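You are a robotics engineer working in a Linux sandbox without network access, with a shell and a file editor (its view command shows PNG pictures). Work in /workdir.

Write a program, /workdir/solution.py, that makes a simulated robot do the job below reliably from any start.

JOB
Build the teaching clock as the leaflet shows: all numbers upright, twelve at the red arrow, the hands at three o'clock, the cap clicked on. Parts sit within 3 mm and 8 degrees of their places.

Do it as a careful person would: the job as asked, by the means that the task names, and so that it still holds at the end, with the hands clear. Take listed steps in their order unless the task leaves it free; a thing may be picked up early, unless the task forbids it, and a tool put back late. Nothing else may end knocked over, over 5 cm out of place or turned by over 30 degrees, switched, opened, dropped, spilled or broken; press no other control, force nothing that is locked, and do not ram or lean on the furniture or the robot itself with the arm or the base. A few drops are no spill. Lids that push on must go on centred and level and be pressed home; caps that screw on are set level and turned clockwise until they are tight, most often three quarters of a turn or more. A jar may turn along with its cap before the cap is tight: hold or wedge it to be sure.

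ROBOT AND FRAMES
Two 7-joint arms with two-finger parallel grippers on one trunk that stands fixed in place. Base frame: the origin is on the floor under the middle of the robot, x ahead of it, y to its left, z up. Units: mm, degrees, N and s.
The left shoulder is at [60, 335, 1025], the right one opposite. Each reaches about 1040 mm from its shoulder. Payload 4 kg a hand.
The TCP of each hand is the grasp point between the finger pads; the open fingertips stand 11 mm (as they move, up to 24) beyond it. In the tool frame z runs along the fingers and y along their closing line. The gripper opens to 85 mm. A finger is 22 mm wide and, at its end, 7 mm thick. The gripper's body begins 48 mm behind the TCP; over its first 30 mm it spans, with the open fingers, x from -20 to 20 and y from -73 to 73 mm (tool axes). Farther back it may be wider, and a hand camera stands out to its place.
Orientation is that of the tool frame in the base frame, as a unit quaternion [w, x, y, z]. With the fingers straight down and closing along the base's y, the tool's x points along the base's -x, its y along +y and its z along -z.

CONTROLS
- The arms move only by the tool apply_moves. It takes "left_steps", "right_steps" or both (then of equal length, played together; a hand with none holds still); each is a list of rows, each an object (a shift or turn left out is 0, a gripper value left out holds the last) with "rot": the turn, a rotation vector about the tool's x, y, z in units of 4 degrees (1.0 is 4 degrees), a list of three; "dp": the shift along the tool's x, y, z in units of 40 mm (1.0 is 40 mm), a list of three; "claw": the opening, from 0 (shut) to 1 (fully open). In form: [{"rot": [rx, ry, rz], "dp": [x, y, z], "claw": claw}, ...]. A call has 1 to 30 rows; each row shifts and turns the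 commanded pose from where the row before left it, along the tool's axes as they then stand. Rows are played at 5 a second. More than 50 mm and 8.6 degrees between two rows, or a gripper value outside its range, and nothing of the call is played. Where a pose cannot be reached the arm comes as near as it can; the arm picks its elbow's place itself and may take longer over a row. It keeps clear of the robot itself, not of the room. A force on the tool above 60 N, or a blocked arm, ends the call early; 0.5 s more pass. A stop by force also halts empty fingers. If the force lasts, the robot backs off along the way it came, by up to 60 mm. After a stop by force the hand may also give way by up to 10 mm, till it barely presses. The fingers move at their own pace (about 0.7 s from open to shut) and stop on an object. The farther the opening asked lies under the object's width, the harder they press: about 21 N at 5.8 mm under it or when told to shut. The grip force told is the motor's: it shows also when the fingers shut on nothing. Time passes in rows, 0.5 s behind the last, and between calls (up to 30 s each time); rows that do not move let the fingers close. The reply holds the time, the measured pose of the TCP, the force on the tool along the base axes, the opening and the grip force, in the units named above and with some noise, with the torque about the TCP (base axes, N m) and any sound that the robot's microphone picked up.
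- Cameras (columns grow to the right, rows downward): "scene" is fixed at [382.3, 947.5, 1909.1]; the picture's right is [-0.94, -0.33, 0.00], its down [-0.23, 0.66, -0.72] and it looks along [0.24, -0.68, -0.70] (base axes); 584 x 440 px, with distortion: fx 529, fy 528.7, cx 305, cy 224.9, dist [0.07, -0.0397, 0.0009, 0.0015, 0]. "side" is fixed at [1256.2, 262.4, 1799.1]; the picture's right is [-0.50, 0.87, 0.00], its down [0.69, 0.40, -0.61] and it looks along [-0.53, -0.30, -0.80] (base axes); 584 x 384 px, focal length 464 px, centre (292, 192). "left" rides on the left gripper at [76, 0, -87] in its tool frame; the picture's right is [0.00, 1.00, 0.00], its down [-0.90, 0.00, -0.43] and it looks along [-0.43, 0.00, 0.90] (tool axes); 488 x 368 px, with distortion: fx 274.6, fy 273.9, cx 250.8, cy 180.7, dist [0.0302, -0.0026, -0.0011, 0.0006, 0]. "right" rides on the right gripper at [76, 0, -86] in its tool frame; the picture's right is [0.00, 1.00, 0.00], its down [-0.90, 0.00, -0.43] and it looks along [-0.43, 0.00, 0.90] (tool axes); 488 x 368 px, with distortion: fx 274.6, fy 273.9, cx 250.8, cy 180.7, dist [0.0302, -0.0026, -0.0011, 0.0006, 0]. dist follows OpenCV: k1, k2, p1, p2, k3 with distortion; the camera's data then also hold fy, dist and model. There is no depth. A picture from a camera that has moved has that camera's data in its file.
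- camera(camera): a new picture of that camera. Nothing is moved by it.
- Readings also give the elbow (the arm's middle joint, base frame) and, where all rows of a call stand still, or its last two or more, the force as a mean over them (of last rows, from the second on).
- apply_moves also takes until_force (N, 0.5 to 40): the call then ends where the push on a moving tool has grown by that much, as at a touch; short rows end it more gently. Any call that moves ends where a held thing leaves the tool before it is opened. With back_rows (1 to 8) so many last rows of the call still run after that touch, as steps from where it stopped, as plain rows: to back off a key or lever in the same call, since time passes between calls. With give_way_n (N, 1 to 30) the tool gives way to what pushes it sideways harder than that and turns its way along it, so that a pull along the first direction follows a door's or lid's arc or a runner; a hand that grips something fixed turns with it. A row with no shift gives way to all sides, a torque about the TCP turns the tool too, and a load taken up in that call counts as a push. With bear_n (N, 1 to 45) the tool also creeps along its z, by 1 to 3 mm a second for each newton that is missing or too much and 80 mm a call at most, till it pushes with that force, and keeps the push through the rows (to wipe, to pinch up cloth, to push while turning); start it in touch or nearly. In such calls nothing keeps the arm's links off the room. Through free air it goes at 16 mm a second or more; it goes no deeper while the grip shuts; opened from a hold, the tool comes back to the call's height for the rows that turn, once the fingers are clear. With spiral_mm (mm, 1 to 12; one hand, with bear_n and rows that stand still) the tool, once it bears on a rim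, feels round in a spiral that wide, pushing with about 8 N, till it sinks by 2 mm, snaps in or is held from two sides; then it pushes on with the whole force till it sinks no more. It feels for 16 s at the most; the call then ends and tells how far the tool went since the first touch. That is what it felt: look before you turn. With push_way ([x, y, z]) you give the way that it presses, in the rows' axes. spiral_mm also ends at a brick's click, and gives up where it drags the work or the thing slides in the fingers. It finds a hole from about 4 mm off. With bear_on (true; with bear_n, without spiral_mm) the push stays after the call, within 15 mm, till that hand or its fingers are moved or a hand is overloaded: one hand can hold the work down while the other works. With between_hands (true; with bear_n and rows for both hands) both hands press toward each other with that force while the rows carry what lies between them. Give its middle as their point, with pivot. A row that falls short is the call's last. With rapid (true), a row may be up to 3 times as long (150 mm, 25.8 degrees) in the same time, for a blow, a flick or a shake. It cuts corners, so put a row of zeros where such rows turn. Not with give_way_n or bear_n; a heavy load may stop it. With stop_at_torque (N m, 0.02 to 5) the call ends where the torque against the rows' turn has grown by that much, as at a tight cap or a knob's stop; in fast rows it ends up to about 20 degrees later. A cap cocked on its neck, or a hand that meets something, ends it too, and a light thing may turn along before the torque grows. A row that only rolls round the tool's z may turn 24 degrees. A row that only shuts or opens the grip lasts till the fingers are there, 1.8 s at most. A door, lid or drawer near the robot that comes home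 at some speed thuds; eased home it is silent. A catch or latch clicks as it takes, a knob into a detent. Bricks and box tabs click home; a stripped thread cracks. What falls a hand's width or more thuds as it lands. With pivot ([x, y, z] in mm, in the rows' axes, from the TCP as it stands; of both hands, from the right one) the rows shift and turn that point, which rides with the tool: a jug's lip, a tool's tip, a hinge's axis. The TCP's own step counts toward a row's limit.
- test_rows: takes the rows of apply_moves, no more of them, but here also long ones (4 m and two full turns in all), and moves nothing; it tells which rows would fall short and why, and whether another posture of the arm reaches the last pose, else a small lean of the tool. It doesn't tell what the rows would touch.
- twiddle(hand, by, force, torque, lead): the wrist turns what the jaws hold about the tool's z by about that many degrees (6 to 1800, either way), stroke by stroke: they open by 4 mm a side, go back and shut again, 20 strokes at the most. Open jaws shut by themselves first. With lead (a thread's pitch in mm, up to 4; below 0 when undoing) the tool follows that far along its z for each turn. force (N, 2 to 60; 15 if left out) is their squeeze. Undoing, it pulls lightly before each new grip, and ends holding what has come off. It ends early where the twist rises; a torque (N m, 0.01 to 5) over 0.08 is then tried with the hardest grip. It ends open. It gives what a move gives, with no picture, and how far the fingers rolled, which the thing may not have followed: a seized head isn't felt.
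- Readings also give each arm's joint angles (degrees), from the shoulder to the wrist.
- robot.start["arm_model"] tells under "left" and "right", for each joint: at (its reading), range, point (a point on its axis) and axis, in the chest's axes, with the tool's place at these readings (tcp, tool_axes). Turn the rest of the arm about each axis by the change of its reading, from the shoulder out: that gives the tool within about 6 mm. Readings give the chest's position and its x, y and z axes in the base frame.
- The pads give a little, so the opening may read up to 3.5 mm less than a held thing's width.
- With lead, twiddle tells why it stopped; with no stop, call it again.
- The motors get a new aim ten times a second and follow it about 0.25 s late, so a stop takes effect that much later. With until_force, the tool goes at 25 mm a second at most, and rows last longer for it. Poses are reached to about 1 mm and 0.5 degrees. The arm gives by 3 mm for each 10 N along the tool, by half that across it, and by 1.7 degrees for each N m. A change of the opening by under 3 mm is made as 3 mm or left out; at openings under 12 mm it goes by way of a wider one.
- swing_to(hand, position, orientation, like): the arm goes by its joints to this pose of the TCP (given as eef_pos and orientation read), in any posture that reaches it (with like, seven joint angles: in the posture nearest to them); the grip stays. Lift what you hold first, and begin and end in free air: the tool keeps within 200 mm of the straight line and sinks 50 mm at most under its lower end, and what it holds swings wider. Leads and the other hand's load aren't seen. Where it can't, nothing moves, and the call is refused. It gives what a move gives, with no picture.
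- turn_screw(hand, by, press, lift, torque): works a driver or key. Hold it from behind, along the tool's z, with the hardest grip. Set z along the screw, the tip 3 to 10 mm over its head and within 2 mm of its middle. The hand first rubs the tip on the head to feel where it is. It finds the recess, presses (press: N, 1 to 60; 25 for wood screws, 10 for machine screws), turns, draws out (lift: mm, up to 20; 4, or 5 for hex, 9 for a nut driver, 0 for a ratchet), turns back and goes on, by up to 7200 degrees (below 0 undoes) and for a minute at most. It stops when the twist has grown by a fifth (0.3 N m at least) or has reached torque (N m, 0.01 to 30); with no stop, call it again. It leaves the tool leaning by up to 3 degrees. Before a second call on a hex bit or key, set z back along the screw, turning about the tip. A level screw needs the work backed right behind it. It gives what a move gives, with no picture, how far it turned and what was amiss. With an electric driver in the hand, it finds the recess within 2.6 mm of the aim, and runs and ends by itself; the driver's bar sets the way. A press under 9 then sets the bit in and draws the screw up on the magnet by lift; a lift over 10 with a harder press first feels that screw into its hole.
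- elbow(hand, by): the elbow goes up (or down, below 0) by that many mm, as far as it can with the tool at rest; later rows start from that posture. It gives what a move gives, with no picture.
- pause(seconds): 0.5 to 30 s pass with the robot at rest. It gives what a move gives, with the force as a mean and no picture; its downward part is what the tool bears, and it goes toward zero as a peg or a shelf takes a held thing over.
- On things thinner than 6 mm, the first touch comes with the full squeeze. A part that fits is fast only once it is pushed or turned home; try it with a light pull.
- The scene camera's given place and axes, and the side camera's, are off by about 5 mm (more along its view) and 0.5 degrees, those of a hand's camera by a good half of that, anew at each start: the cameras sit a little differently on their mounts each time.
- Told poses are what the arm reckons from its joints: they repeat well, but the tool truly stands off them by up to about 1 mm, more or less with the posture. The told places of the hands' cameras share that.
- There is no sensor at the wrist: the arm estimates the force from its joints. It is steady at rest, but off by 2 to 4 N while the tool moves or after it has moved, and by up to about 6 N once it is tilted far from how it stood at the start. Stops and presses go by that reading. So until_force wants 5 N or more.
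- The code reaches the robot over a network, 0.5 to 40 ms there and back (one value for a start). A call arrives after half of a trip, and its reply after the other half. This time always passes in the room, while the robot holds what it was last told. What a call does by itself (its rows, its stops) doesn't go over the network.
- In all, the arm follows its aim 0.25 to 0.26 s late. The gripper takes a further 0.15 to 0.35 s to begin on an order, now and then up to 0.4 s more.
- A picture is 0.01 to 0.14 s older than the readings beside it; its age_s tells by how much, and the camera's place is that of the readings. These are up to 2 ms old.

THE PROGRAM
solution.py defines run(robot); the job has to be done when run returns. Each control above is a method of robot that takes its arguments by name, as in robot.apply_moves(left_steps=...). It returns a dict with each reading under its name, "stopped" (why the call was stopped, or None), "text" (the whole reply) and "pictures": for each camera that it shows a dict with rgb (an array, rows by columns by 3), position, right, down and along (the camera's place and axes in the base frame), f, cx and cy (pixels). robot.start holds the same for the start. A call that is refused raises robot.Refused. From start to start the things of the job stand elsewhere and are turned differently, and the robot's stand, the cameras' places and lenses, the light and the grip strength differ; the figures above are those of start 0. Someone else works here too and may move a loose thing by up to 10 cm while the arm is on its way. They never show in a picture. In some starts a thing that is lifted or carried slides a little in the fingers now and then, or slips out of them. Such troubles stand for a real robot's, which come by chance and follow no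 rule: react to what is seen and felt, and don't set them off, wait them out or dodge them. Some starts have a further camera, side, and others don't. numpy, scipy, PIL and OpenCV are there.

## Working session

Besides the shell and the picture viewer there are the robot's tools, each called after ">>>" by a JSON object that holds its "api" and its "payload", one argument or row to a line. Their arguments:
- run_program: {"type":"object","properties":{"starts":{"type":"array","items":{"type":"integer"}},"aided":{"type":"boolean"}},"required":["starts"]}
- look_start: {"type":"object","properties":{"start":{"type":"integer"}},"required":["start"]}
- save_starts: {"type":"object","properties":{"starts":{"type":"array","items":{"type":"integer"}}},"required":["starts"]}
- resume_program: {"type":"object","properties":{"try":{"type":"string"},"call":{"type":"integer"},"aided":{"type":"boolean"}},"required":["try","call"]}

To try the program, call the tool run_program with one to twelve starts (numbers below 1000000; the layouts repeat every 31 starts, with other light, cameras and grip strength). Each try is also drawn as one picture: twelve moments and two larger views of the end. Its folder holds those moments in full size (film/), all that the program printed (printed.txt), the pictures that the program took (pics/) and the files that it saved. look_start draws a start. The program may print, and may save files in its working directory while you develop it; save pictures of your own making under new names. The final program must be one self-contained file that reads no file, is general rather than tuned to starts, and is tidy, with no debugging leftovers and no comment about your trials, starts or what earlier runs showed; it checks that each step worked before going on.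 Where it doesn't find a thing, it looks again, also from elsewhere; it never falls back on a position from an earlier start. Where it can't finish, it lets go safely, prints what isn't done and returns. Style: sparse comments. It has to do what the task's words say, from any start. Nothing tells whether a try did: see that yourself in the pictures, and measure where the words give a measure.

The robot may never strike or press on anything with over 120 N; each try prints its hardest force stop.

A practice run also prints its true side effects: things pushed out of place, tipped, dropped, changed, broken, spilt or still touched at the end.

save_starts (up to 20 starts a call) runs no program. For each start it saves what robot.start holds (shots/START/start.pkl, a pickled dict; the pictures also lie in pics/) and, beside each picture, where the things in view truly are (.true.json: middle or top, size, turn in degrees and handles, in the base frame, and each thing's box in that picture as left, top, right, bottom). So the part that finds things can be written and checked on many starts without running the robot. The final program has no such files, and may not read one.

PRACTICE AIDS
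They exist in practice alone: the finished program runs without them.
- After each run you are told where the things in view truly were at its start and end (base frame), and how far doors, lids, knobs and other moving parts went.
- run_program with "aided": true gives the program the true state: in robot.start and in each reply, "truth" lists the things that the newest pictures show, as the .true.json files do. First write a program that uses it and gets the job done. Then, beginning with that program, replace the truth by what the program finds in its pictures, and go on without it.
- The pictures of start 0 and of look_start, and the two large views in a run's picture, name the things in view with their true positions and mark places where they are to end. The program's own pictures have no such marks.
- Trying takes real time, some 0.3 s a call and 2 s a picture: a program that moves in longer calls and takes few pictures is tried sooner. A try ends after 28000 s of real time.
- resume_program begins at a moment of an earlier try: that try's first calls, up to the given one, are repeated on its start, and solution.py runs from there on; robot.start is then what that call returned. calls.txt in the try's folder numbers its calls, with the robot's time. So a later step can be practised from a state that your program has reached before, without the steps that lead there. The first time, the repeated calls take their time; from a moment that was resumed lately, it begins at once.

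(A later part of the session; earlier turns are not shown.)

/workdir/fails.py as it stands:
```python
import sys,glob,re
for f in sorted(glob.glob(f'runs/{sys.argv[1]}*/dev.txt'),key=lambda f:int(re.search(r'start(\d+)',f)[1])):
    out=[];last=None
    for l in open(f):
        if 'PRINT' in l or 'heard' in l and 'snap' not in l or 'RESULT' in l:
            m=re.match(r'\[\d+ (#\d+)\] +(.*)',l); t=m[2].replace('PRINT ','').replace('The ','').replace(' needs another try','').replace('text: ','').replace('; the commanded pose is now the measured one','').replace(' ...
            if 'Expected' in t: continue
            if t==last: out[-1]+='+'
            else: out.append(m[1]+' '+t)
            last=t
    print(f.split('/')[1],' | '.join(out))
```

>>> {"api": "run_program", "payload": {
  "starts": [109,114,104,105,106,107,108,115,118,124]
}}

```text
start 109: the program ran to its end; ended at 1980 s after 1366 calls; force stops 0; side effects: none; picture: runs/020_start109/film.png
truly, at the start (base frame, mm): teaching clock face middle [624.0, 141.0, 878.0], turned -89.0 degrees; number seven block middle [483.0, 467.0, 864.0], turned 98.0 degrees; number two block middle [685.0, 575.0, 872.0], turned 113.0 degrees; number twelve block middle [567.0, 577.0, 872.0], turned -122.0 degrees; number nine block middle [579.0, 451.0, 872.0], turned 73.0 degrees; number four block middle [650.0, 523.0, 872.0], turned 57.0 degrees; number five block middle [597.0, 323.0, 869.0], turned 26.0 degrees; number one block middle [584.0, -93.0, 872.0], turned -88.0 degrees; number ten block middle [503.0, -47.0, 863.0], turned 179.0 degrees; number six block middle [656.0, -200.0, 872.0], turned 110.0 degrees; number eleven block middle [634.0, -40.0, 872.0], turned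 127.0 degrees; number three block middle [737.0, -257.0, 872.0], turned 20.0 degrees; number eight block middle [528.0, -110.0, 872.0], turned -159.0 degrees; hour hand middle [752.0, 391.0, 861.0], turned -10.0 degrees; minute hand middle [713.0, -102.0, 865.0], turned 117.0 degrees; axle cap middle [698.0, -196.0, 867.0], turned -164.0 degrees
truly, at the end (base frame, mm): teaching clock face middle [624.0, 141.0, 878.0], turned -89.0 degrees; number seven block middle [542.0, 187.0, 874.0], turned -88.0 degrees; number two block middle [672.0, 59.0, 874.0], turned -90.0 degrees; number twelve block middle [718.0, 141.0, 874.0], turned -89.0 degrees; number nine block middle [623.0, 235.0, 874.0], turned -89.0 degrees; number four block middle [577.0, 58.0, 874.0], turned -89.0 degrees; number five block middle [542.0, 93.0, 874.0], turned -89.0 degrees; number one block middle [706.0, 95.0, 874.0], turned -89.0 degrees; number ten block middle [670.0, 222.0, 874.0], turned -89.0 degrees; number six block middle [530.0, 139.0, 874.0], turned -89.0 degrees; number eleven block middle [705.0, 188.0, 874.0], turned -89.0 degrees; number three block middle [625.0, 46.0, 874.0], turned -89.0 degrees; number eight block middle [575.0, 221.0, 874.0], turned -89.0 degrees; hour hand middle [624.0, 130.0, 877.0], turned -180.0 degrees; minute hand middle [647.0, 141.0, 889.0], turned -91.0 degrees; axle cap middle [629.0, 7.0, 860.0], turned -161.0 degrees
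missing ['cap'] capped False retries 15

start 114: the program ran to its end; ended at 971 s after 688 calls; force stops 0; side effects: none; picture: runs/020_start114/film.png
truly, at the start (base frame, mm): teaching clock face middle [635.0, 150.0, 878.0], turned -90.0 degrees; number seven block middle [488.0, 390.0, 864.0], turned -165.0 degrees; number two block middle [640.0, 358.0, 872.0], turned -94.0 degrees; number twelve block middle [531.0, 553.0, 872.0], turned 173.0 degrees; number nine block middle [688.0, 466.0, 872.0], turned 77.0 degrees; number four block middle [732.0, 526.0, 872.0], turned -57.0 degrees; number five block middle [534.0, 503.0, 872.0], turned -31.0 degrees; number one block middle [710.0, -263.0, 872.0], turned -147.0 degrees; number ten block middle [596.0, -122.0, 872.0], turned -67.0 degrees; number six block middle [578.0, -243.0, 872.0], turned -121.0 degrees; number eleven block middle [537.0, 0.0, 869.0], turned -141.0 degrees; number three block middle [529.0, -223.0, 872.0], turned 30.0 degrees; number eight block middle [607.0, -53.0, 872.0], turned -41.0 degrees; hour hand middle [758.0, 396.0, 861.0], turned -8.0 degrees; minute hand middle [763.0, -102.0, 865.0], turned -99.0 degrees; axle cap middle [720.0, -188.0, 867.0], turned -173.0 degrees
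truly, at the end (base frame, mm): teaching clock face middle [584.0, 168.0, 878.0], turned -91.0 degrees; number seven block middle [503.0, 217.0, 874.0], turned -91.0 degrees; number two block middle [629.0, 86.0, 874.0], turned -90.0 degrees; number twelve block middle [678.0, 167.0, 874.0], turned -90.0 degrees; number nine block middle [585.0, 262.0, 874.0], turned -90.0 degrees; number four block middle [536.0, 87.0, 874.0], turned -91.0 degrees; number five block middle [501.0, 122.0, 874.0], turned -91.0 degrees; number one block middle [664.0, 120.0, 874.0], turned -91.0 degrees; number ten block middle [632.0, 249.0, 874.0], turned -90.0 degrees; number six block middle [489.0, 169.0, 874.0], turned -90.0 degrees; number eleven block middle [666.0, 214.0, 874.0], turned -89.0 degrees; number three block middle [582.0, 74.0, 874.0], turned -91.0 degrees; number eight block middle [537.0, 250.0, 874.0], turned -90.0 degrees; hour hand middle [584.0, 156.0, 877.0], turned -180.0 degrees; minute hand middle [607.0, 166.0, 889.0], turned -95.0 degrees; axle cap middle [584.0, 168.0, 904.0], turned -144.0 degrees
missing [] capped True retries 9

start 104: the program ran to its end; ended at 1067 s after 766 calls; force stops 0; side effects: none; picture: runs/020_start104/film.png
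truly, at the start (base frame, mm): teaching clock face middle [669.0, 55.0, 878.0], turned -90.0 degrees; number seven block middle [601.0, 446.0, 872.0], turned -18.0 degrees; number two block middle [693.0, 193.0, 860.0], turned -110.0 degrees; number twelve block middle [556.0, 409.0, 863.0], turned -29.0 degrees; number nine block middle [694.0, 468.0, 872.0], turned -26.0 degrees; number four block middle [743.0, 271.0, 872.0], turned -7.0 degrees; number five block middle [804.0, 441.0, 872.0], turned -30.0 degrees; number one block middle [760.0, -218.0, 872.0], turned -108.0 degrees; number ten block middle [622.0, -358.0, 872.0], turned -26.0 degrees; number six block middle [573.0, -152.0, 872.0], turned -81.0 degrees; number eleven block middle [725.0, -175.0, 872.0], turned 91.0 degrees; number three block middle [617.0, -134.0, 872.0], turned -82.0 degrees; number eight block middle [723.0, -325.0, 872.0], turned 153.0 degrees; hour hand middle [685.0, 374.0, 865.0], turned -146.0 degrees; minute hand middle [800.0, -132.0, 865.0], turned -40.0 degrees; axle cap middle [737.0, -264.0, 867.0], turned 93.0 degrees
truly, at the end (base frame, mm): teaching clock face middle [669.0, 55.0, 878.0], turned -90.0 degrees; number seven block middle [588.0, 103.0, 874.0], turned -91.0 degrees; number two block middle [715.0, -26.0, 874.0], turned -91.0 degrees; number twelve block middle [763.0, 54.0, 874.0], turned -90.0 degrees; number nine block middle [669.0, 149.0, 874.0], turned -91.0 degrees; number four block middle [622.0, -26.0, 874.0], turned -90.0 degrees; number five block middle [587.0, 8.0, 874.0], turned -90.0 degrees; number one block middle [750.0, 7.0, 874.0], turned -90.0 degrees; number ten block middle [716.0, 136.0, 874.0], turned -90.0 degrees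; number six block middle [575.0, 56.0, 874.0], turned -90.0 degrees; number eleven block middle [750.0, 101.0, 874.0], turned -90.0 degrees; number three block middle [668.0, -38.0, 874.0], turned -90.0 degrees; number eight block middle [623.0, 137.0, 874.0], turned -90.0 degrees; hour hand middle [669.0, 44.0, 877.0], turned -180.0 degrees; minute hand middle [693.0, 55.0, 889.0], turned -91.0 degrees; axle cap middle [669.0, 55.0, 904.0], turned 112.0 degrees
missing [] capped True retries 3

start 105: the program ran to its end; ended at 1272 s after 896 calls; force stops 0; side effects: none; picture: runs/020_start105/film.png
truly, at the start (base frame, mm): teaching clock face middle [626.0, 70.0, 878.0], turned -90.0 degrees; number seven block middle [740.0, 261.0, 872.0], turned 106.0 degrees; number two block middle [495.0, 321.0, 860.0], turned 90.0 degrees; number twelve block middle [545.0, 291.0, 872.0], turned -76.0 degrees; number nine block middle [631.0, 386.0, 872.0], turned -89.0 degrees; number four block middle [505.0, 455.0, 867.0], turned -107.0 degrees; number five block middle [693.0, 312.0, 872.0], turned 57.0 degrees; number one block middle [563.0, -79.0, 864.0], turned -171.0 degrees; number ten block middle [561.0, -270.0, 872.0], turned 95.0 degrees; number six block middle [505.0, -81.0, 863.0], turned -156.0 degrees; number eleven block middle [722.0, -301.0, 872.0], turned 164.0 degrees; number three block middle [518.0, -209.0, 872.0], turned -128.0 degrees; number eight block middle [517.0, -399.0, 860.0], turned -129.0 degrees; hour hand middle [618.0, 452.0, 865.0], turned -43.0 degrees; minute hand middle [752.0, -138.0, 865.0], turned -95.0 degrees; axle cap middle [715.0, -365.0, 867.0], turned -79.0 degrees
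truly, at the end (base frame, mm): teaching clock face middle [626.0, 70.0, 878.0], turned -90.0 degrees; number seven block middle [544.0, 117.0, 874.0], turned -90.0 degrees; number two block middle [673.0, -12.0, 874.0], turned -90.0 degrees; number twelve block middle [720.0, 70.0, 874.0], turned -90.0 degrees; number nine block middle [626.0, 164.0, 874.0], turned -90.0 degrees; number four block middle [579.0, -12.0, 874.0], turned -90.0 degrees; number five block middle [544.0, 23.0, 874.0], turned -90.0 degrees; number one block middle [708.0, 22.0, 874.0], turned -90.0 degrees; number ten block middle [673.0, 152.0, 874.0], turned -90.0 degrees; number six block middle [532.0, 70.0, 874.0], turned -90.0 degrees; number eleven block middle [708.0, 116.0, 874.0], turned -90.0 degrees; number three block middle [626.0, -24.0, 874.0], turned -90.0 degrees; number eight block middle [579.0, 152.0, 874.0], turned -90.0 degrees; hour hand middle [626.0, 59.0, 877.0], turned -179.0 degrees; minute hand middle [649.0, 71.0, 889.0], turned -88.0 degrees; axle cap middle [626.0, 70.0, 904.0], turned -142.0 degrees
missing [] capped True retries 10

start 106: the program ran to its end; ended at 5245 s after 3598 calls; force stops 0; side effects: hours on the floor; hours on the floor; hours on the floor; picture: runs/020_start106/film.png
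truly, at the start (base frame, mm): teaching clock face middle [635.0, 0.0, 878.0], turned -90.0 degrees; number seven block middle [561.0, 418.0, 872.0], turned 26.0 degrees; number two block middle [536.0, 155.0, 860.0], turned 99.0 degrees; number twelve block middle [606.0, 364.0, 872.0], turned 67.0 degrees; number nine block middle [686.0, 256.0, 872.0], turned 132.0 degrees; number four block middle [585.0, 231.0, 872.0], turned 113.0 degrees; number five block middle [563.0, 287.0, 872.0], turned 112.0 degrees; number one block middle [523.0, -226.0, 872.0], turned 5.0 degrees; number ten block middle [528.0, -163.0, 872.0], turned -80.0 degrees; number six block middle [484.0, -354.0, 863.0], turned -108.0 degrees; number eleven block middle [638.0, -349.0, 872.0], turned 159.0 degrees; number three block middle [588.0, -129.0, 863.0], turned 110.0 degrees; number eight block middle [555.0, -276.0, 872.0], turned 21.0 degrees; hour hand middle [747.0, 309.0, 865.0], turned -120.0 degrees; minute hand middle [714.0, -183.0, 865.0], turned 97.0 degrees; axle cap middle [728.0, -390.0, 867.0], turned -154.0 degrees
truly, at the end (base frame, mm): teaching clock face middle [589.0, 127.0, 883.0], turned -176.0 degrees; number seven block middle [630.0, 211.0, 884.0], turned -176.0 degrees; number two block middle [184.0, 46.0, 56.0], turned 105.0 degrees; number twelve block middle [595.0, 33.0, 874.0], turned -176.0 degrees; number nine block middle [683.0, 133.0, 880.0], turned -176.0 degrees; number four block middle [169.0, -9.0, 60.0], turned -171.0 degrees; number five block middle [183.0, -389.0, 13.0], turned -31.0 degrees; number one block middle [548.0, 42.0, 874.0], turned -176.0 degrees; number ten block middle [673.0, 85.0, 877.0], turned -176.0 degrees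; number six block middle [589.0, -45.0, 13.0], turned 70.0 degrees; number eleven block middle [641.0, 48.0, 875.0], turned -176.0 degrees; number three block middle [495.0, 120.0, 878.0], turned -176.0 degrees; number eight block middle [-125.0, 748.0, 10.0], turned -173.0 degrees; hour hand middle [579.0, 132.0, 882.0], turned 61.0 degrees; minute hand middle [609.0, 115.0, 893.0], turned -119.0 degrees; axle cap middle [589.0, 125.0, 909.0], turned -136.0 degrees
missing ['block 2', 'block 4', 'block 5', 'block 6', 'block 8', 'hour hand', 'minute hand'] capped True retries 84

start 107: the program ran to its end; ended at 1041 s after 750 calls; force stops 0; side effects: none; picture: runs/020_start107/film.png
truly, at the start (base frame, mm): teaching clock face middle [635.0, 100.0, 878.0], turned -90.0 degrees; number seven block middle [676.0, 382.0, 872.0], turned -11.0 degrees; number two block middle [725.0, 439.0, 872.0], turned -152.0 degrees; number twelve block middle [505.0, 466.0, 872.0], turned 77.0 degrees; number nine block middle [591.0, 281.0, 872.0], turned 157.0 degrees; number four block middle [626.0, 370.0, 872.0], turned -94.0 degrees; number five block middle [719.0, 330.0, 872.0], turned -85.0 degrees; number one block middle [682.0, -313.0, 872.0], turned -70.0 degrees; number ten block middle [531.0, -124.0, 872.0], turned -11.0 degrees; number six block middle [556.0, -51.0, 869.0], turned 155.0 degrees; number eleven block middle [660.0, -46.0, 860.0], turned 59.0 degrees; number three block middle [624.0, -149.0, 872.0], turned 154.0 degrees; number eight block middle [761.0, -288.0, 869.0], turned 72.0 degrees; hour hand middle [676.0, 525.0, 865.0], turned 135.0 degrees; minute hand middle [728.0, -146.0, 865.0], turned -95.0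 degrees; axle cap middle [697.0, -244.0, 867.0], turned -46.0 degrees
truly, at the end (base frame, mm): teaching clock face middle [635.0, 100.0, 878.0], turned -90.0 degrees; number seven block middle [553.0, 147.0, 874.0], turned -90.0 degrees; number two block middle [682.0, 19.0, 874.0], turned -89.0 degrees; number twelve block middle [729.0, 100.0, 874.0], turned -90.0 degrees; number nine block middle [634.0, 194.0, 874.0], turned -90.0 degrees; number four block middle [587.0, 18.0, 874.0], turned -90.0 degrees; number five block middle [553.0, 53.0, 874.0], turned -90.0 degrees; number one block middle [716.0, 53.0, 874.0], turned -89.0 degrees; number ten block middle [681.0, 182.0, 874.0], turned -90.0 degrees; number six block middle [540.0, 100.0, 874.0], turned -90.0 degrees; number eleven block middle [716.0, 148.0, 874.0], turned -90.0 degrees; number three block middle [635.0, 6.0, 874.0], turned -90.0 degrees; number eight block middle [587.0, 182.0, 874.0], turned -89.0 degrees; hour hand middle [635.0, 88.0, 877.0], turned -179.0 degrees; minute hand middle [658.0, 100.0, 889.0], turned -91.0 degrees; axle cap middle [635.0, 100.0, 904.0], turned -35.0 degrees
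missing [] capped True retries 4

start 108: the program ran to its end; ended at 980 s after 713 calls; force stops 0; side effects: none; picture: runs/020_start108/film.png
truly, at the start (base frame, mm): teaching clock face middle [611.0, -3.0, 878.0], turned -90.0 degrees; number seven block middle [709.0, 237.0, 872.0], turned -103.0 degrees; number two block middle [728.0, 178.0, 872.0], turned -95.0 degrees; number twelve block middle [533.0, 165.0, 869.0], turned 138.0 degrees; number nine block middle [614.0, 166.0, 872.0], turned 116.0 degrees; number four block middle [520.0, 302.0, 867.0], turned 110.0 degrees; number five block middle [630.0, 390.0, 872.0], turned 174.0 degrees; number one block middle [486.0, -185.0, 864.0], turned -98.0 degrees; number ten block middle [534.0, -307.0, 872.0], turned 112.0 degrees; number six block middle [515.0, -416.0, 872.0], turned -146.0 degrees; number eleven block middle [655.0, -372.0, 872.0], turned 143.0 degrees; number three block middle [736.0, -264.0, 872.0], turned 156.0 degrees; number eight block middle [741.0, -190.0, 872.0], turned 135.0 degrees; hour hand middle [713.0, 318.0, 865.0], turned -164.0 degrees; minute hand middle [757.0, -311.0, 865.0], turned -91.0 degrees; axle cap middle [677.0, -418.0, 867.0], turned 93.0 degrees
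truly, at the end (base frame, mm): teaching clock face middle [611.0, -3.0, 878.0], turned -90.0 degrees; number seven block middle [529.0, 45.0, 874.0], turned -90.0 degrees; number two block middle [658.0, -85.0, 874.0], turned -90.0 degrees; number twelve block middle [704.0, -4.0, 874.0], turned -90.0 degrees; number nine block middle [611.0, 91.0, 874.0], turned -90.0 degrees; number four block middle [564.0, -84.0, 874.0], turned -90.0 degrees; number five block middle [529.0, -50.0, 874.0], turned -90.0 degrees; number one block middle [691.0, -50.0, 874.0], turned -90.0 degrees; number ten block middle [658.0, 79.0, 874.0], turned -90.0 degrees; number six block middle [516.0, -3.0, 874.0], turned -90.0 degrees; number eleven block middle [692.0, 44.0, 874.0], turned -90.0 degrees; number three block middle [610.0, -97.0, 874.0], turned -91.0 degrees; number eight block middle [564.0, 79.0, 874.0], turned -90.0 degrees; hour hand middle [611.0, -14.0, 877.0], turned 179.0 degrees; minute hand middle [634.0, -4.0, 889.0], turned -92.0 degrees; axle cap middle [611.0, -3.0, 904.0], turned 143.0 degrees
missing [] capped True retries 5

start 115: the program ran to its end; ended at 2092 s after 1225 calls; force stops 0; side effects: none; picture: runs/020_start115/film.png
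truly, at the start (base frame, mm): teaching clock face middle [635.0, 50.0, 878.0], turned -90.0 degrees; number seven block middle [546.0, 233.0, 872.0], turned 143.0 degrees; number two block middle [692.0, 308.0, 872.0], turned 78.0 degrees; number twelve block middle [670.0, 497.0, 863.0], turned 172.0 degrees; number nine block middle [583.0, 418.0, 872.0], turned -33.0 degrees; number four block middle [711.0, 239.0, 872.0], turned 153.0 degrees; number five block middle [664.0, 398.0, 872.0], turned 70.0 degrees; number one block middle [560.0, -353.0, 872.0], turned -156.0 degrees; number ten block middle [666.0, -174.0, 872.0], turned -131.0 degrees; number six block middle [535.0, -216.0, 872.0], turned 152.0 degrees; number eleven block middle [626.0, -120.0, 872.0], turned 121.0 degrees; number three block middle [631.0, -282.0, 872.0], turned -52.0 degrees; number eight block middle [613.0, -338.0, 872.0], turned 141.0 degrees; hour hand middle [728.0, 475.0, 863.0], turned 139.0 degrees; minute hand middle [749.0, -185.0, 865.0], turned -35.0 degrees; axle cap middle [718.0, -350.0, 867.0], turned 174.0 degrees
truly, at the end (base frame, mm): teaching clock face middle [635.0, 50.0, 878.0], turned -90.0 degrees; number seven block middle [554.0, 97.0, 874.0], turned -90.0 degrees; number two block middle [682.0, -31.0, 874.0], turned -90.0 degrees; number twelve block middle [729.0, 50.0, 874.0], turned -90.0 degrees; number nine block middle [634.0, 145.0, 874.0], turned -90.0 degrees; number four block middle [588.0, -31.0, 874.0], turned -90.0 degrees; number five block middle [553.0, 3.0, 874.0], turned -90.0 degrees; number one block middle [716.0, 4.0, 874.0], turned -90.0 degrees; number ten block middle [682.0, 132.0, 874.0], turned -90.0 degrees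; number six block middle [540.0, 50.0, 874.0], turned -90.0 degrees; number eleven block middle [717.0, 98.0, 874.0], turned -90.0 degrees; number three block middle [635.0, -44.0, 874.0], turned -89.0 degrees; number eight block middle [587.0, 131.0, 874.0], turned -90.0 degrees; hour hand middle [636.0, 39.0, 877.0], turned -177.0 degrees; minute hand middle [658.0, 50.0, 889.0], turned -92.0 degrees; axle cap middle [585.0, 2.0, 881.0], turned 154.0 degrees
missing ['cap'] capped False retries 51

start 118: the program ran to its end; ended at 1034 s after 788 calls; force stops 0; side effects: none; picture: runs/020_start118/film.png
truly, at the start (base frame, mm): teaching clock face middle [635.0, 0.0, 878.0], turned -90.0 degrees; number seven block middle [587.0, 416.0, 872.0], turned -91.0 degrees; number two block middle [621.0, 212.0, 872.0], turned -106.0 degrees; number twelve block middle [608.0, 275.0, 872.0], turned 123.0 degrees; number nine block middle [520.0, 295.0, 872.0], turned 84.0 degrees; number four block middle [697.0, 231.0, 872.0], turned 40.0 degrees; number five block middle [673.0, 414.0, 872.0], turned -161.0 degrees; number one block middle [504.0, -226.0, 867.0], turned 80.0 degrees; number ten block middle [653.0, -352.0, 872.0], turned -151.0 degrees; number six block middle [569.0, -259.0, 872.0], turned 7.0 degrees; number eleven block middle [731.0, -280.0, 872.0], turned 129.0 degrees; number three block middle [578.0, -131.0, 863.0], turned -56.0 degrees; number eight block middle [575.0, -418.0, 872.0], turned 136.0 degrees; hour hand middle [737.0, 332.0, 865.0], turned 47.0 degrees; minute hand middle [705.0, -203.0, 865.0], turned -144.0 degrees; axle cap middle [710.0, -370.0, 867.0], turned 90.0 degrees
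truly, at the end (base frame, mm): teaching clock face middle [634.0, 0.0, 878.0], turned -90.0 degrees; number seven block middle [553.0, 47.0, 874.0], turned -90.0 degrees; number two block middle [682.0, -82.0, 874.0], turned -89.0 degrees; number twelve block middle [729.0, 0.0, 874.0], turned -90.0 degrees; number nine block middle [635.0, 94.0, 874.0], turned -90.0 degrees; number four block middle [587.0, -81.0, 874.0], turned -90.0 degrees; number five block middle [553.0, -47.0, 874.0], turned -90.0 degrees; number one block middle [716.0, -47.0, 874.0], turned -89.0 degrees; number ten block middle [682.0, 81.0, 874.0], turned -90.0 degrees; number six block middle [540.0, 0.0, 874.0], turned -90.0 degrees; number eleven block middle [716.0, 47.0, 874.0], turned -90.0 degrees; number three block middle [634.0, -95.0, 874.0], turned -90.0 degrees; number eight block middle [587.0, 81.0, 874.0], turned -90.0 degrees; hour hand middle [635.0, -11.0, 877.0], turned -178.0 degrees; minute hand middle [657.0, 0.0, 889.0], turned -91.0 degrees; axle cap middle [634.0, 0.0, 904.0], turned 124.0 degrees
missing [] capped True retries 10

start 124: the program ran to its end; ended at 1184 s after 805 calls; force stops 0; side effects: none; picture: runs/020_start124/film.png
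truly, at the start (base frame, mm): teaching clock face middle [666.0, 49.0, 878.0], turned -93.0 degrees; number seven block middle [586.0, 427.0, 872.0], turned -146.0 degrees; number two block middle [676.0, 343.0, 872.0], turned -48.0 degrees; number twelve block middle [719.0, 209.0, 863.0], turned 17.0 degrees; number nine block middle [793.0, 242.0, 872.0], turned -102.0 degrees; number four block middle [756.0, 290.0, 872.0], turned 69.0 degrees; number five block middle [543.0, 362.0, 860.0], turned 144.0 degrees; number one block middle [638.0, -122.0, 872.0], turned -34.0 degrees; number ten block middle [634.0, -337.0, 872.0], turned -103.0 degrees; number six block middle [695.0, -292.0, 872.0], turned 104.0 degrees; number eleven block middle [748.0, -337.0, 872.0], turned 16.0 degrees; number three block middle [559.0, -273.0, 868.0], turned -128.0 degrees; number eight block middle [693.0, -219.0, 872.0], turned 136.0 degrees; hour hand middle [777.0, 412.0, 865.0], turned -72.0 degrees; minute hand middle [741.0, -154.0, 865.0], turned -87.0 degrees; axle cap middle [796.0, -280.0, 867.0], turned 166.0 degrees
truly, at the end (base frame, mm): teaching clock face middle [643.0, 70.0, 878.0], turned -93.0 degrees; number seven block middle [564.0, 121.0, 874.0], turned -93.0 degrees; number two block middle [685.0, -15.0, 874.0], turned -94.0 degrees; number twelve block middle [737.0, 65.0, 874.0], turned -94.0 degrees; number nine block middle [648.0, 164.0, 874.0], turned -93.0 degrees; number four block middle [591.0, -9.0, 874.0], turned -93.0 degrees; number five block middle [559.0, 27.0, 874.0], turned -93.0 degrees; number one block middle [722.0, 18.0, 874.0], turned -93.0 degrees; number ten block middle [695.0, 148.0, 874.0], turned -93.0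 degrees; number six block middle [549.0, 75.0, 874.0], turned -93.0 degrees; number eleven block middle [727.0, 111.0, 874.0], turned -93.0 degrees; number three block middle [638.0, -24.0, 874.0], turned -92.0 degrees; number eight block middle [601.0, 154.0, 874.0], turned -93.0 degrees; hour hand middle [643.0, 58.0, 877.0], turned 178.0 degrees; minute hand middle [666.0, 69.0, 889.0], turned -93.0 degrees; axle cap middle [605.0, 83.0, 879.0], turned -15.0 degrees
missing ['cap'] capped False retries 39
```

```bash
cd /workdir; ls; wc -l src/*; python3 fails.py 020 2>&1 | head -80
```

```text
build.sh
clock.py
dev.py
ds.py
ed.py
ex1.py
ex2.py
ex3.py
ex4.py
ex_base.py
ex_collect.py
fails.py
geo1.py
geo2.py
geo3.py
good_018_clock.py
lg.py
mont.py
pics
replay.py
rl.py
runs
shots
show.sh
slips.py
sn.py
solution.py
src
src_018
start0
t1.py
t10.py
t11.py
t12.py
t13.py
t14.py
t15.py
t16.py
t17.py
t18.py
t19.py
t2.py
t20.py
t21.py
t22.py
t23.py
t24.py
t25.py
t26.py
t27.py
t28.py
t29.py
t3.py
t30.py
t31.py
t32.py
t33.py
t34.py
t35.py
t36.py
t37.py
t38.py
t39.py
t4.py
t40.py
t41.py
t42.py
t43.py
t44.py
t45.py
t46.py
t47.py
t48.py
t49.py
t5.py
t50.py
t51.py
t52.py
t6.py
t7.py
t8.py
t9.py
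tmp
truthtab.py
  123 src/a_geom.py
   79 src/b_view.py
  150 src/c_dial.py
  190 src/d_parts.py
  297 src/e_see.py
  193 src/f_arm.py
  177 src/g_bench.py
   83 src/h_plan.py
  567 src/i_job.py
 1859 total
020_start104 #229 b5: stopped in row 12 (left hand): the held thing left the tool. | #575 hour hand: injected: the held thing left the tool. | #654 minute hand: injected: the held thing left the tool. | #766 RESULT missing [] capped True retries 3
020_start105 #306 b7: stopped in row 5 (left hand): the held thing left the tool. | #524 hour hand: injected: the held thing left the tool.++ | #620 minute hand: injected: the held thing left the tool.++ | #739 cap: injected: the held thing left the tool.++ | #896 RESULT missing [] capped True retries 10
020_start106 #481 hour hand: injected: the held thing left the tool.++ | #604 cap: injected: the held thing left the tool.++ | #665 cap: the fingers met something on the way down. | #781 minute hand is no longer in its place. | #804 heard: thud, thud | #806 minute hand: injected: the held thing left the tool. | #917 minute hand: the fingers met something on the way down. | #939 heard: thud | #946 minute hand: injected: the held thing left the tool.+ | #1019 minute hand: the fingers met something on the way down.+ | #1062 heard: thud, thud, thud | #1070 heard: thud, thud | #1076 minute hand: the clock face is not to be seen. | #1095 minute hand: the fingers met something on the way down. | #1133 heard: thud | #1137 minute hand: the camera cannot get there. | #1155 minute hand: the fingers met something on the way down.++ | #1202 b1 is no longer in its place. | #1210 b2 is no longer in its place. | #1216 b3 is no longer in its place. | #1224 b4 is no longer in its place. | #1230 b5 is no longer in its place. | #1236 b6 is no longer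 in its place. | #1244 b7 is no longer in its place. | #1252 b8 is no longer in its place. | #1258 b9 is no longer in its place. | #1266 b10 is no longer in its place. | #1272 b12 is no longer in its place. | #1278 hour hand is no longer in its place. | #1379 b1: the dial is not to be seen. | #1530 b2 is left out for now: it is not to be seen. | #1563 b3: the dial is not to be seen. | #1697 b4 is left out for now: it is not to be seen. | #1701 b5: no grasp is free and within reach.+++++++++++ | #1836 b6 is left out for now: it is not to be seen. | #1879 b7: the dial is not to be seen.++ | #2138 b8 is left out for now: it is not to be seen. | #2149 b9: no grasp is free and within reach.++ | #2227 b9: the dial is not to be seen.+ | #2364 b10: the dial is not to be seen.++ | #2580 b12: the dial is not to be seen.++ | #2721 b12: it no longer lies where it was seen. | #2786 b12: the dial is not to be seen.++ | #3030 hour hand: the fingers met something on the way down.+ | #3141 hour hand is left out for now: it is not to be seen. | #3179 minute hand: the clock face is not to be seen. | #3192 minute hand: it no longer lies where it was seen. | #3236 minute hand: the clock face is not to be seen.+ | #3306 heard: thud+ | #3324 minute hand: the clock face is not to be seen.+++++++ | #3595 Stopped: the leaflet's next step cannot follow | #3598 RESULT missing ['b2', 'b4', 'b5', 'b6', 'b8', 'hour hand', 'minute hand'] c
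020_start107 #452 b12: stopped in row 4 (left hand): the held thing left the tool. | #606 minute hand: injected: the held thing left the tool. | #681 cap: injected: the held thing left the tool.+ | #750 RESULT missing [] capped True retries 4
020_start108 #433 hour hand: injected: the held thing left the tool.+ | #470 hour hand: it sits so in the fingers that they would touch the clock. | #557 minute hand: injected: the held thing left the tool.+ | #713 RESULT missing [] capped True retries 5
020_start109 #469 hour hand: injected: the held thing left the tool. | #486 minute hand: injected: the held thing left the tool.+ | #572 minute hand: the dial is not to be seen. | #585 minute hand: injected: the held thing left the tool. | #649 minute hand: the dial is not to be seen. | #844 hour hand is no longer in its place. | #893 cap: injected: the held thing left the tool. | #935 cap: no grasp is free and within reach.+ | #1055 cap: the camera cannot get there. | #1164 cap is left out for now: it is not to be seen.++ | #1364 Stopped: the leaflet's next step cannot follow | #1366 RESULT missing ['cap'] capped False retries 15
020_start114 #10 left camera is not measured yet: the dial is not where it was seen. | #236 b7: the fingers did not get hold of it. | #272 b7: the dial is not to be seen. | #486 hour hand: injected: the held thing left the tool.+ | #547 minute hand: injected: the held thing left the tool.+ | #595 cap: injected: the held thing left the tool.+ | #688 RESULT missing [] capped True retries 9
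020_start115 #468 hour hand: injected: the held thing left the tool. | #512 minute hand: injected: the held thing left the tool. | #545 minute hand: no grasp is free and within reach.++++++++ | #640 minute hand: injected: the held thing left the tool.+ | #746 cap: injected: the held thing left the tool. | #799 cap: no grasp is free and within reach.++++++++++ | #924 minute hand is no longer in its place. | #961 cap: no grasp is free and within reach.+++++++++++++++++++++++ | #1223 Stopped: the leaflet's next step cannot follow | #1225 RESULT missing ['cap'] capped False retries 51
020_start118 #228 b5: stopped in row 1 (left hand): the held thing left the tool. | #302 b8: stopped in row 17 (right hand): the held thing left the tool. | #434 b12: stopped in row 9 (left hand): the held thing left the tool. | #461 b12: stopped in row 9 (right hand): the held thing left the tool. | #517 hour hand: injected: the held thing left the tool.++ | #598 minute hand: injected: the held thing left the tool.++ | #788 RESULT missing [] capped True retries 10
020_start124 #478 hour hand: injected: the held thing left the tool. | #514 minute hand: injected: the held thing left the tool. | #572 cap: injected: the held thing left the tool.+ | #624 cap: no grasp is free and within reach.+++++++++++++++++++++++++++++++++ | #802 Stopped: the leaflet's next step cannot follow | #805 RESULT missing ['cap'] capped False retries 39
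```

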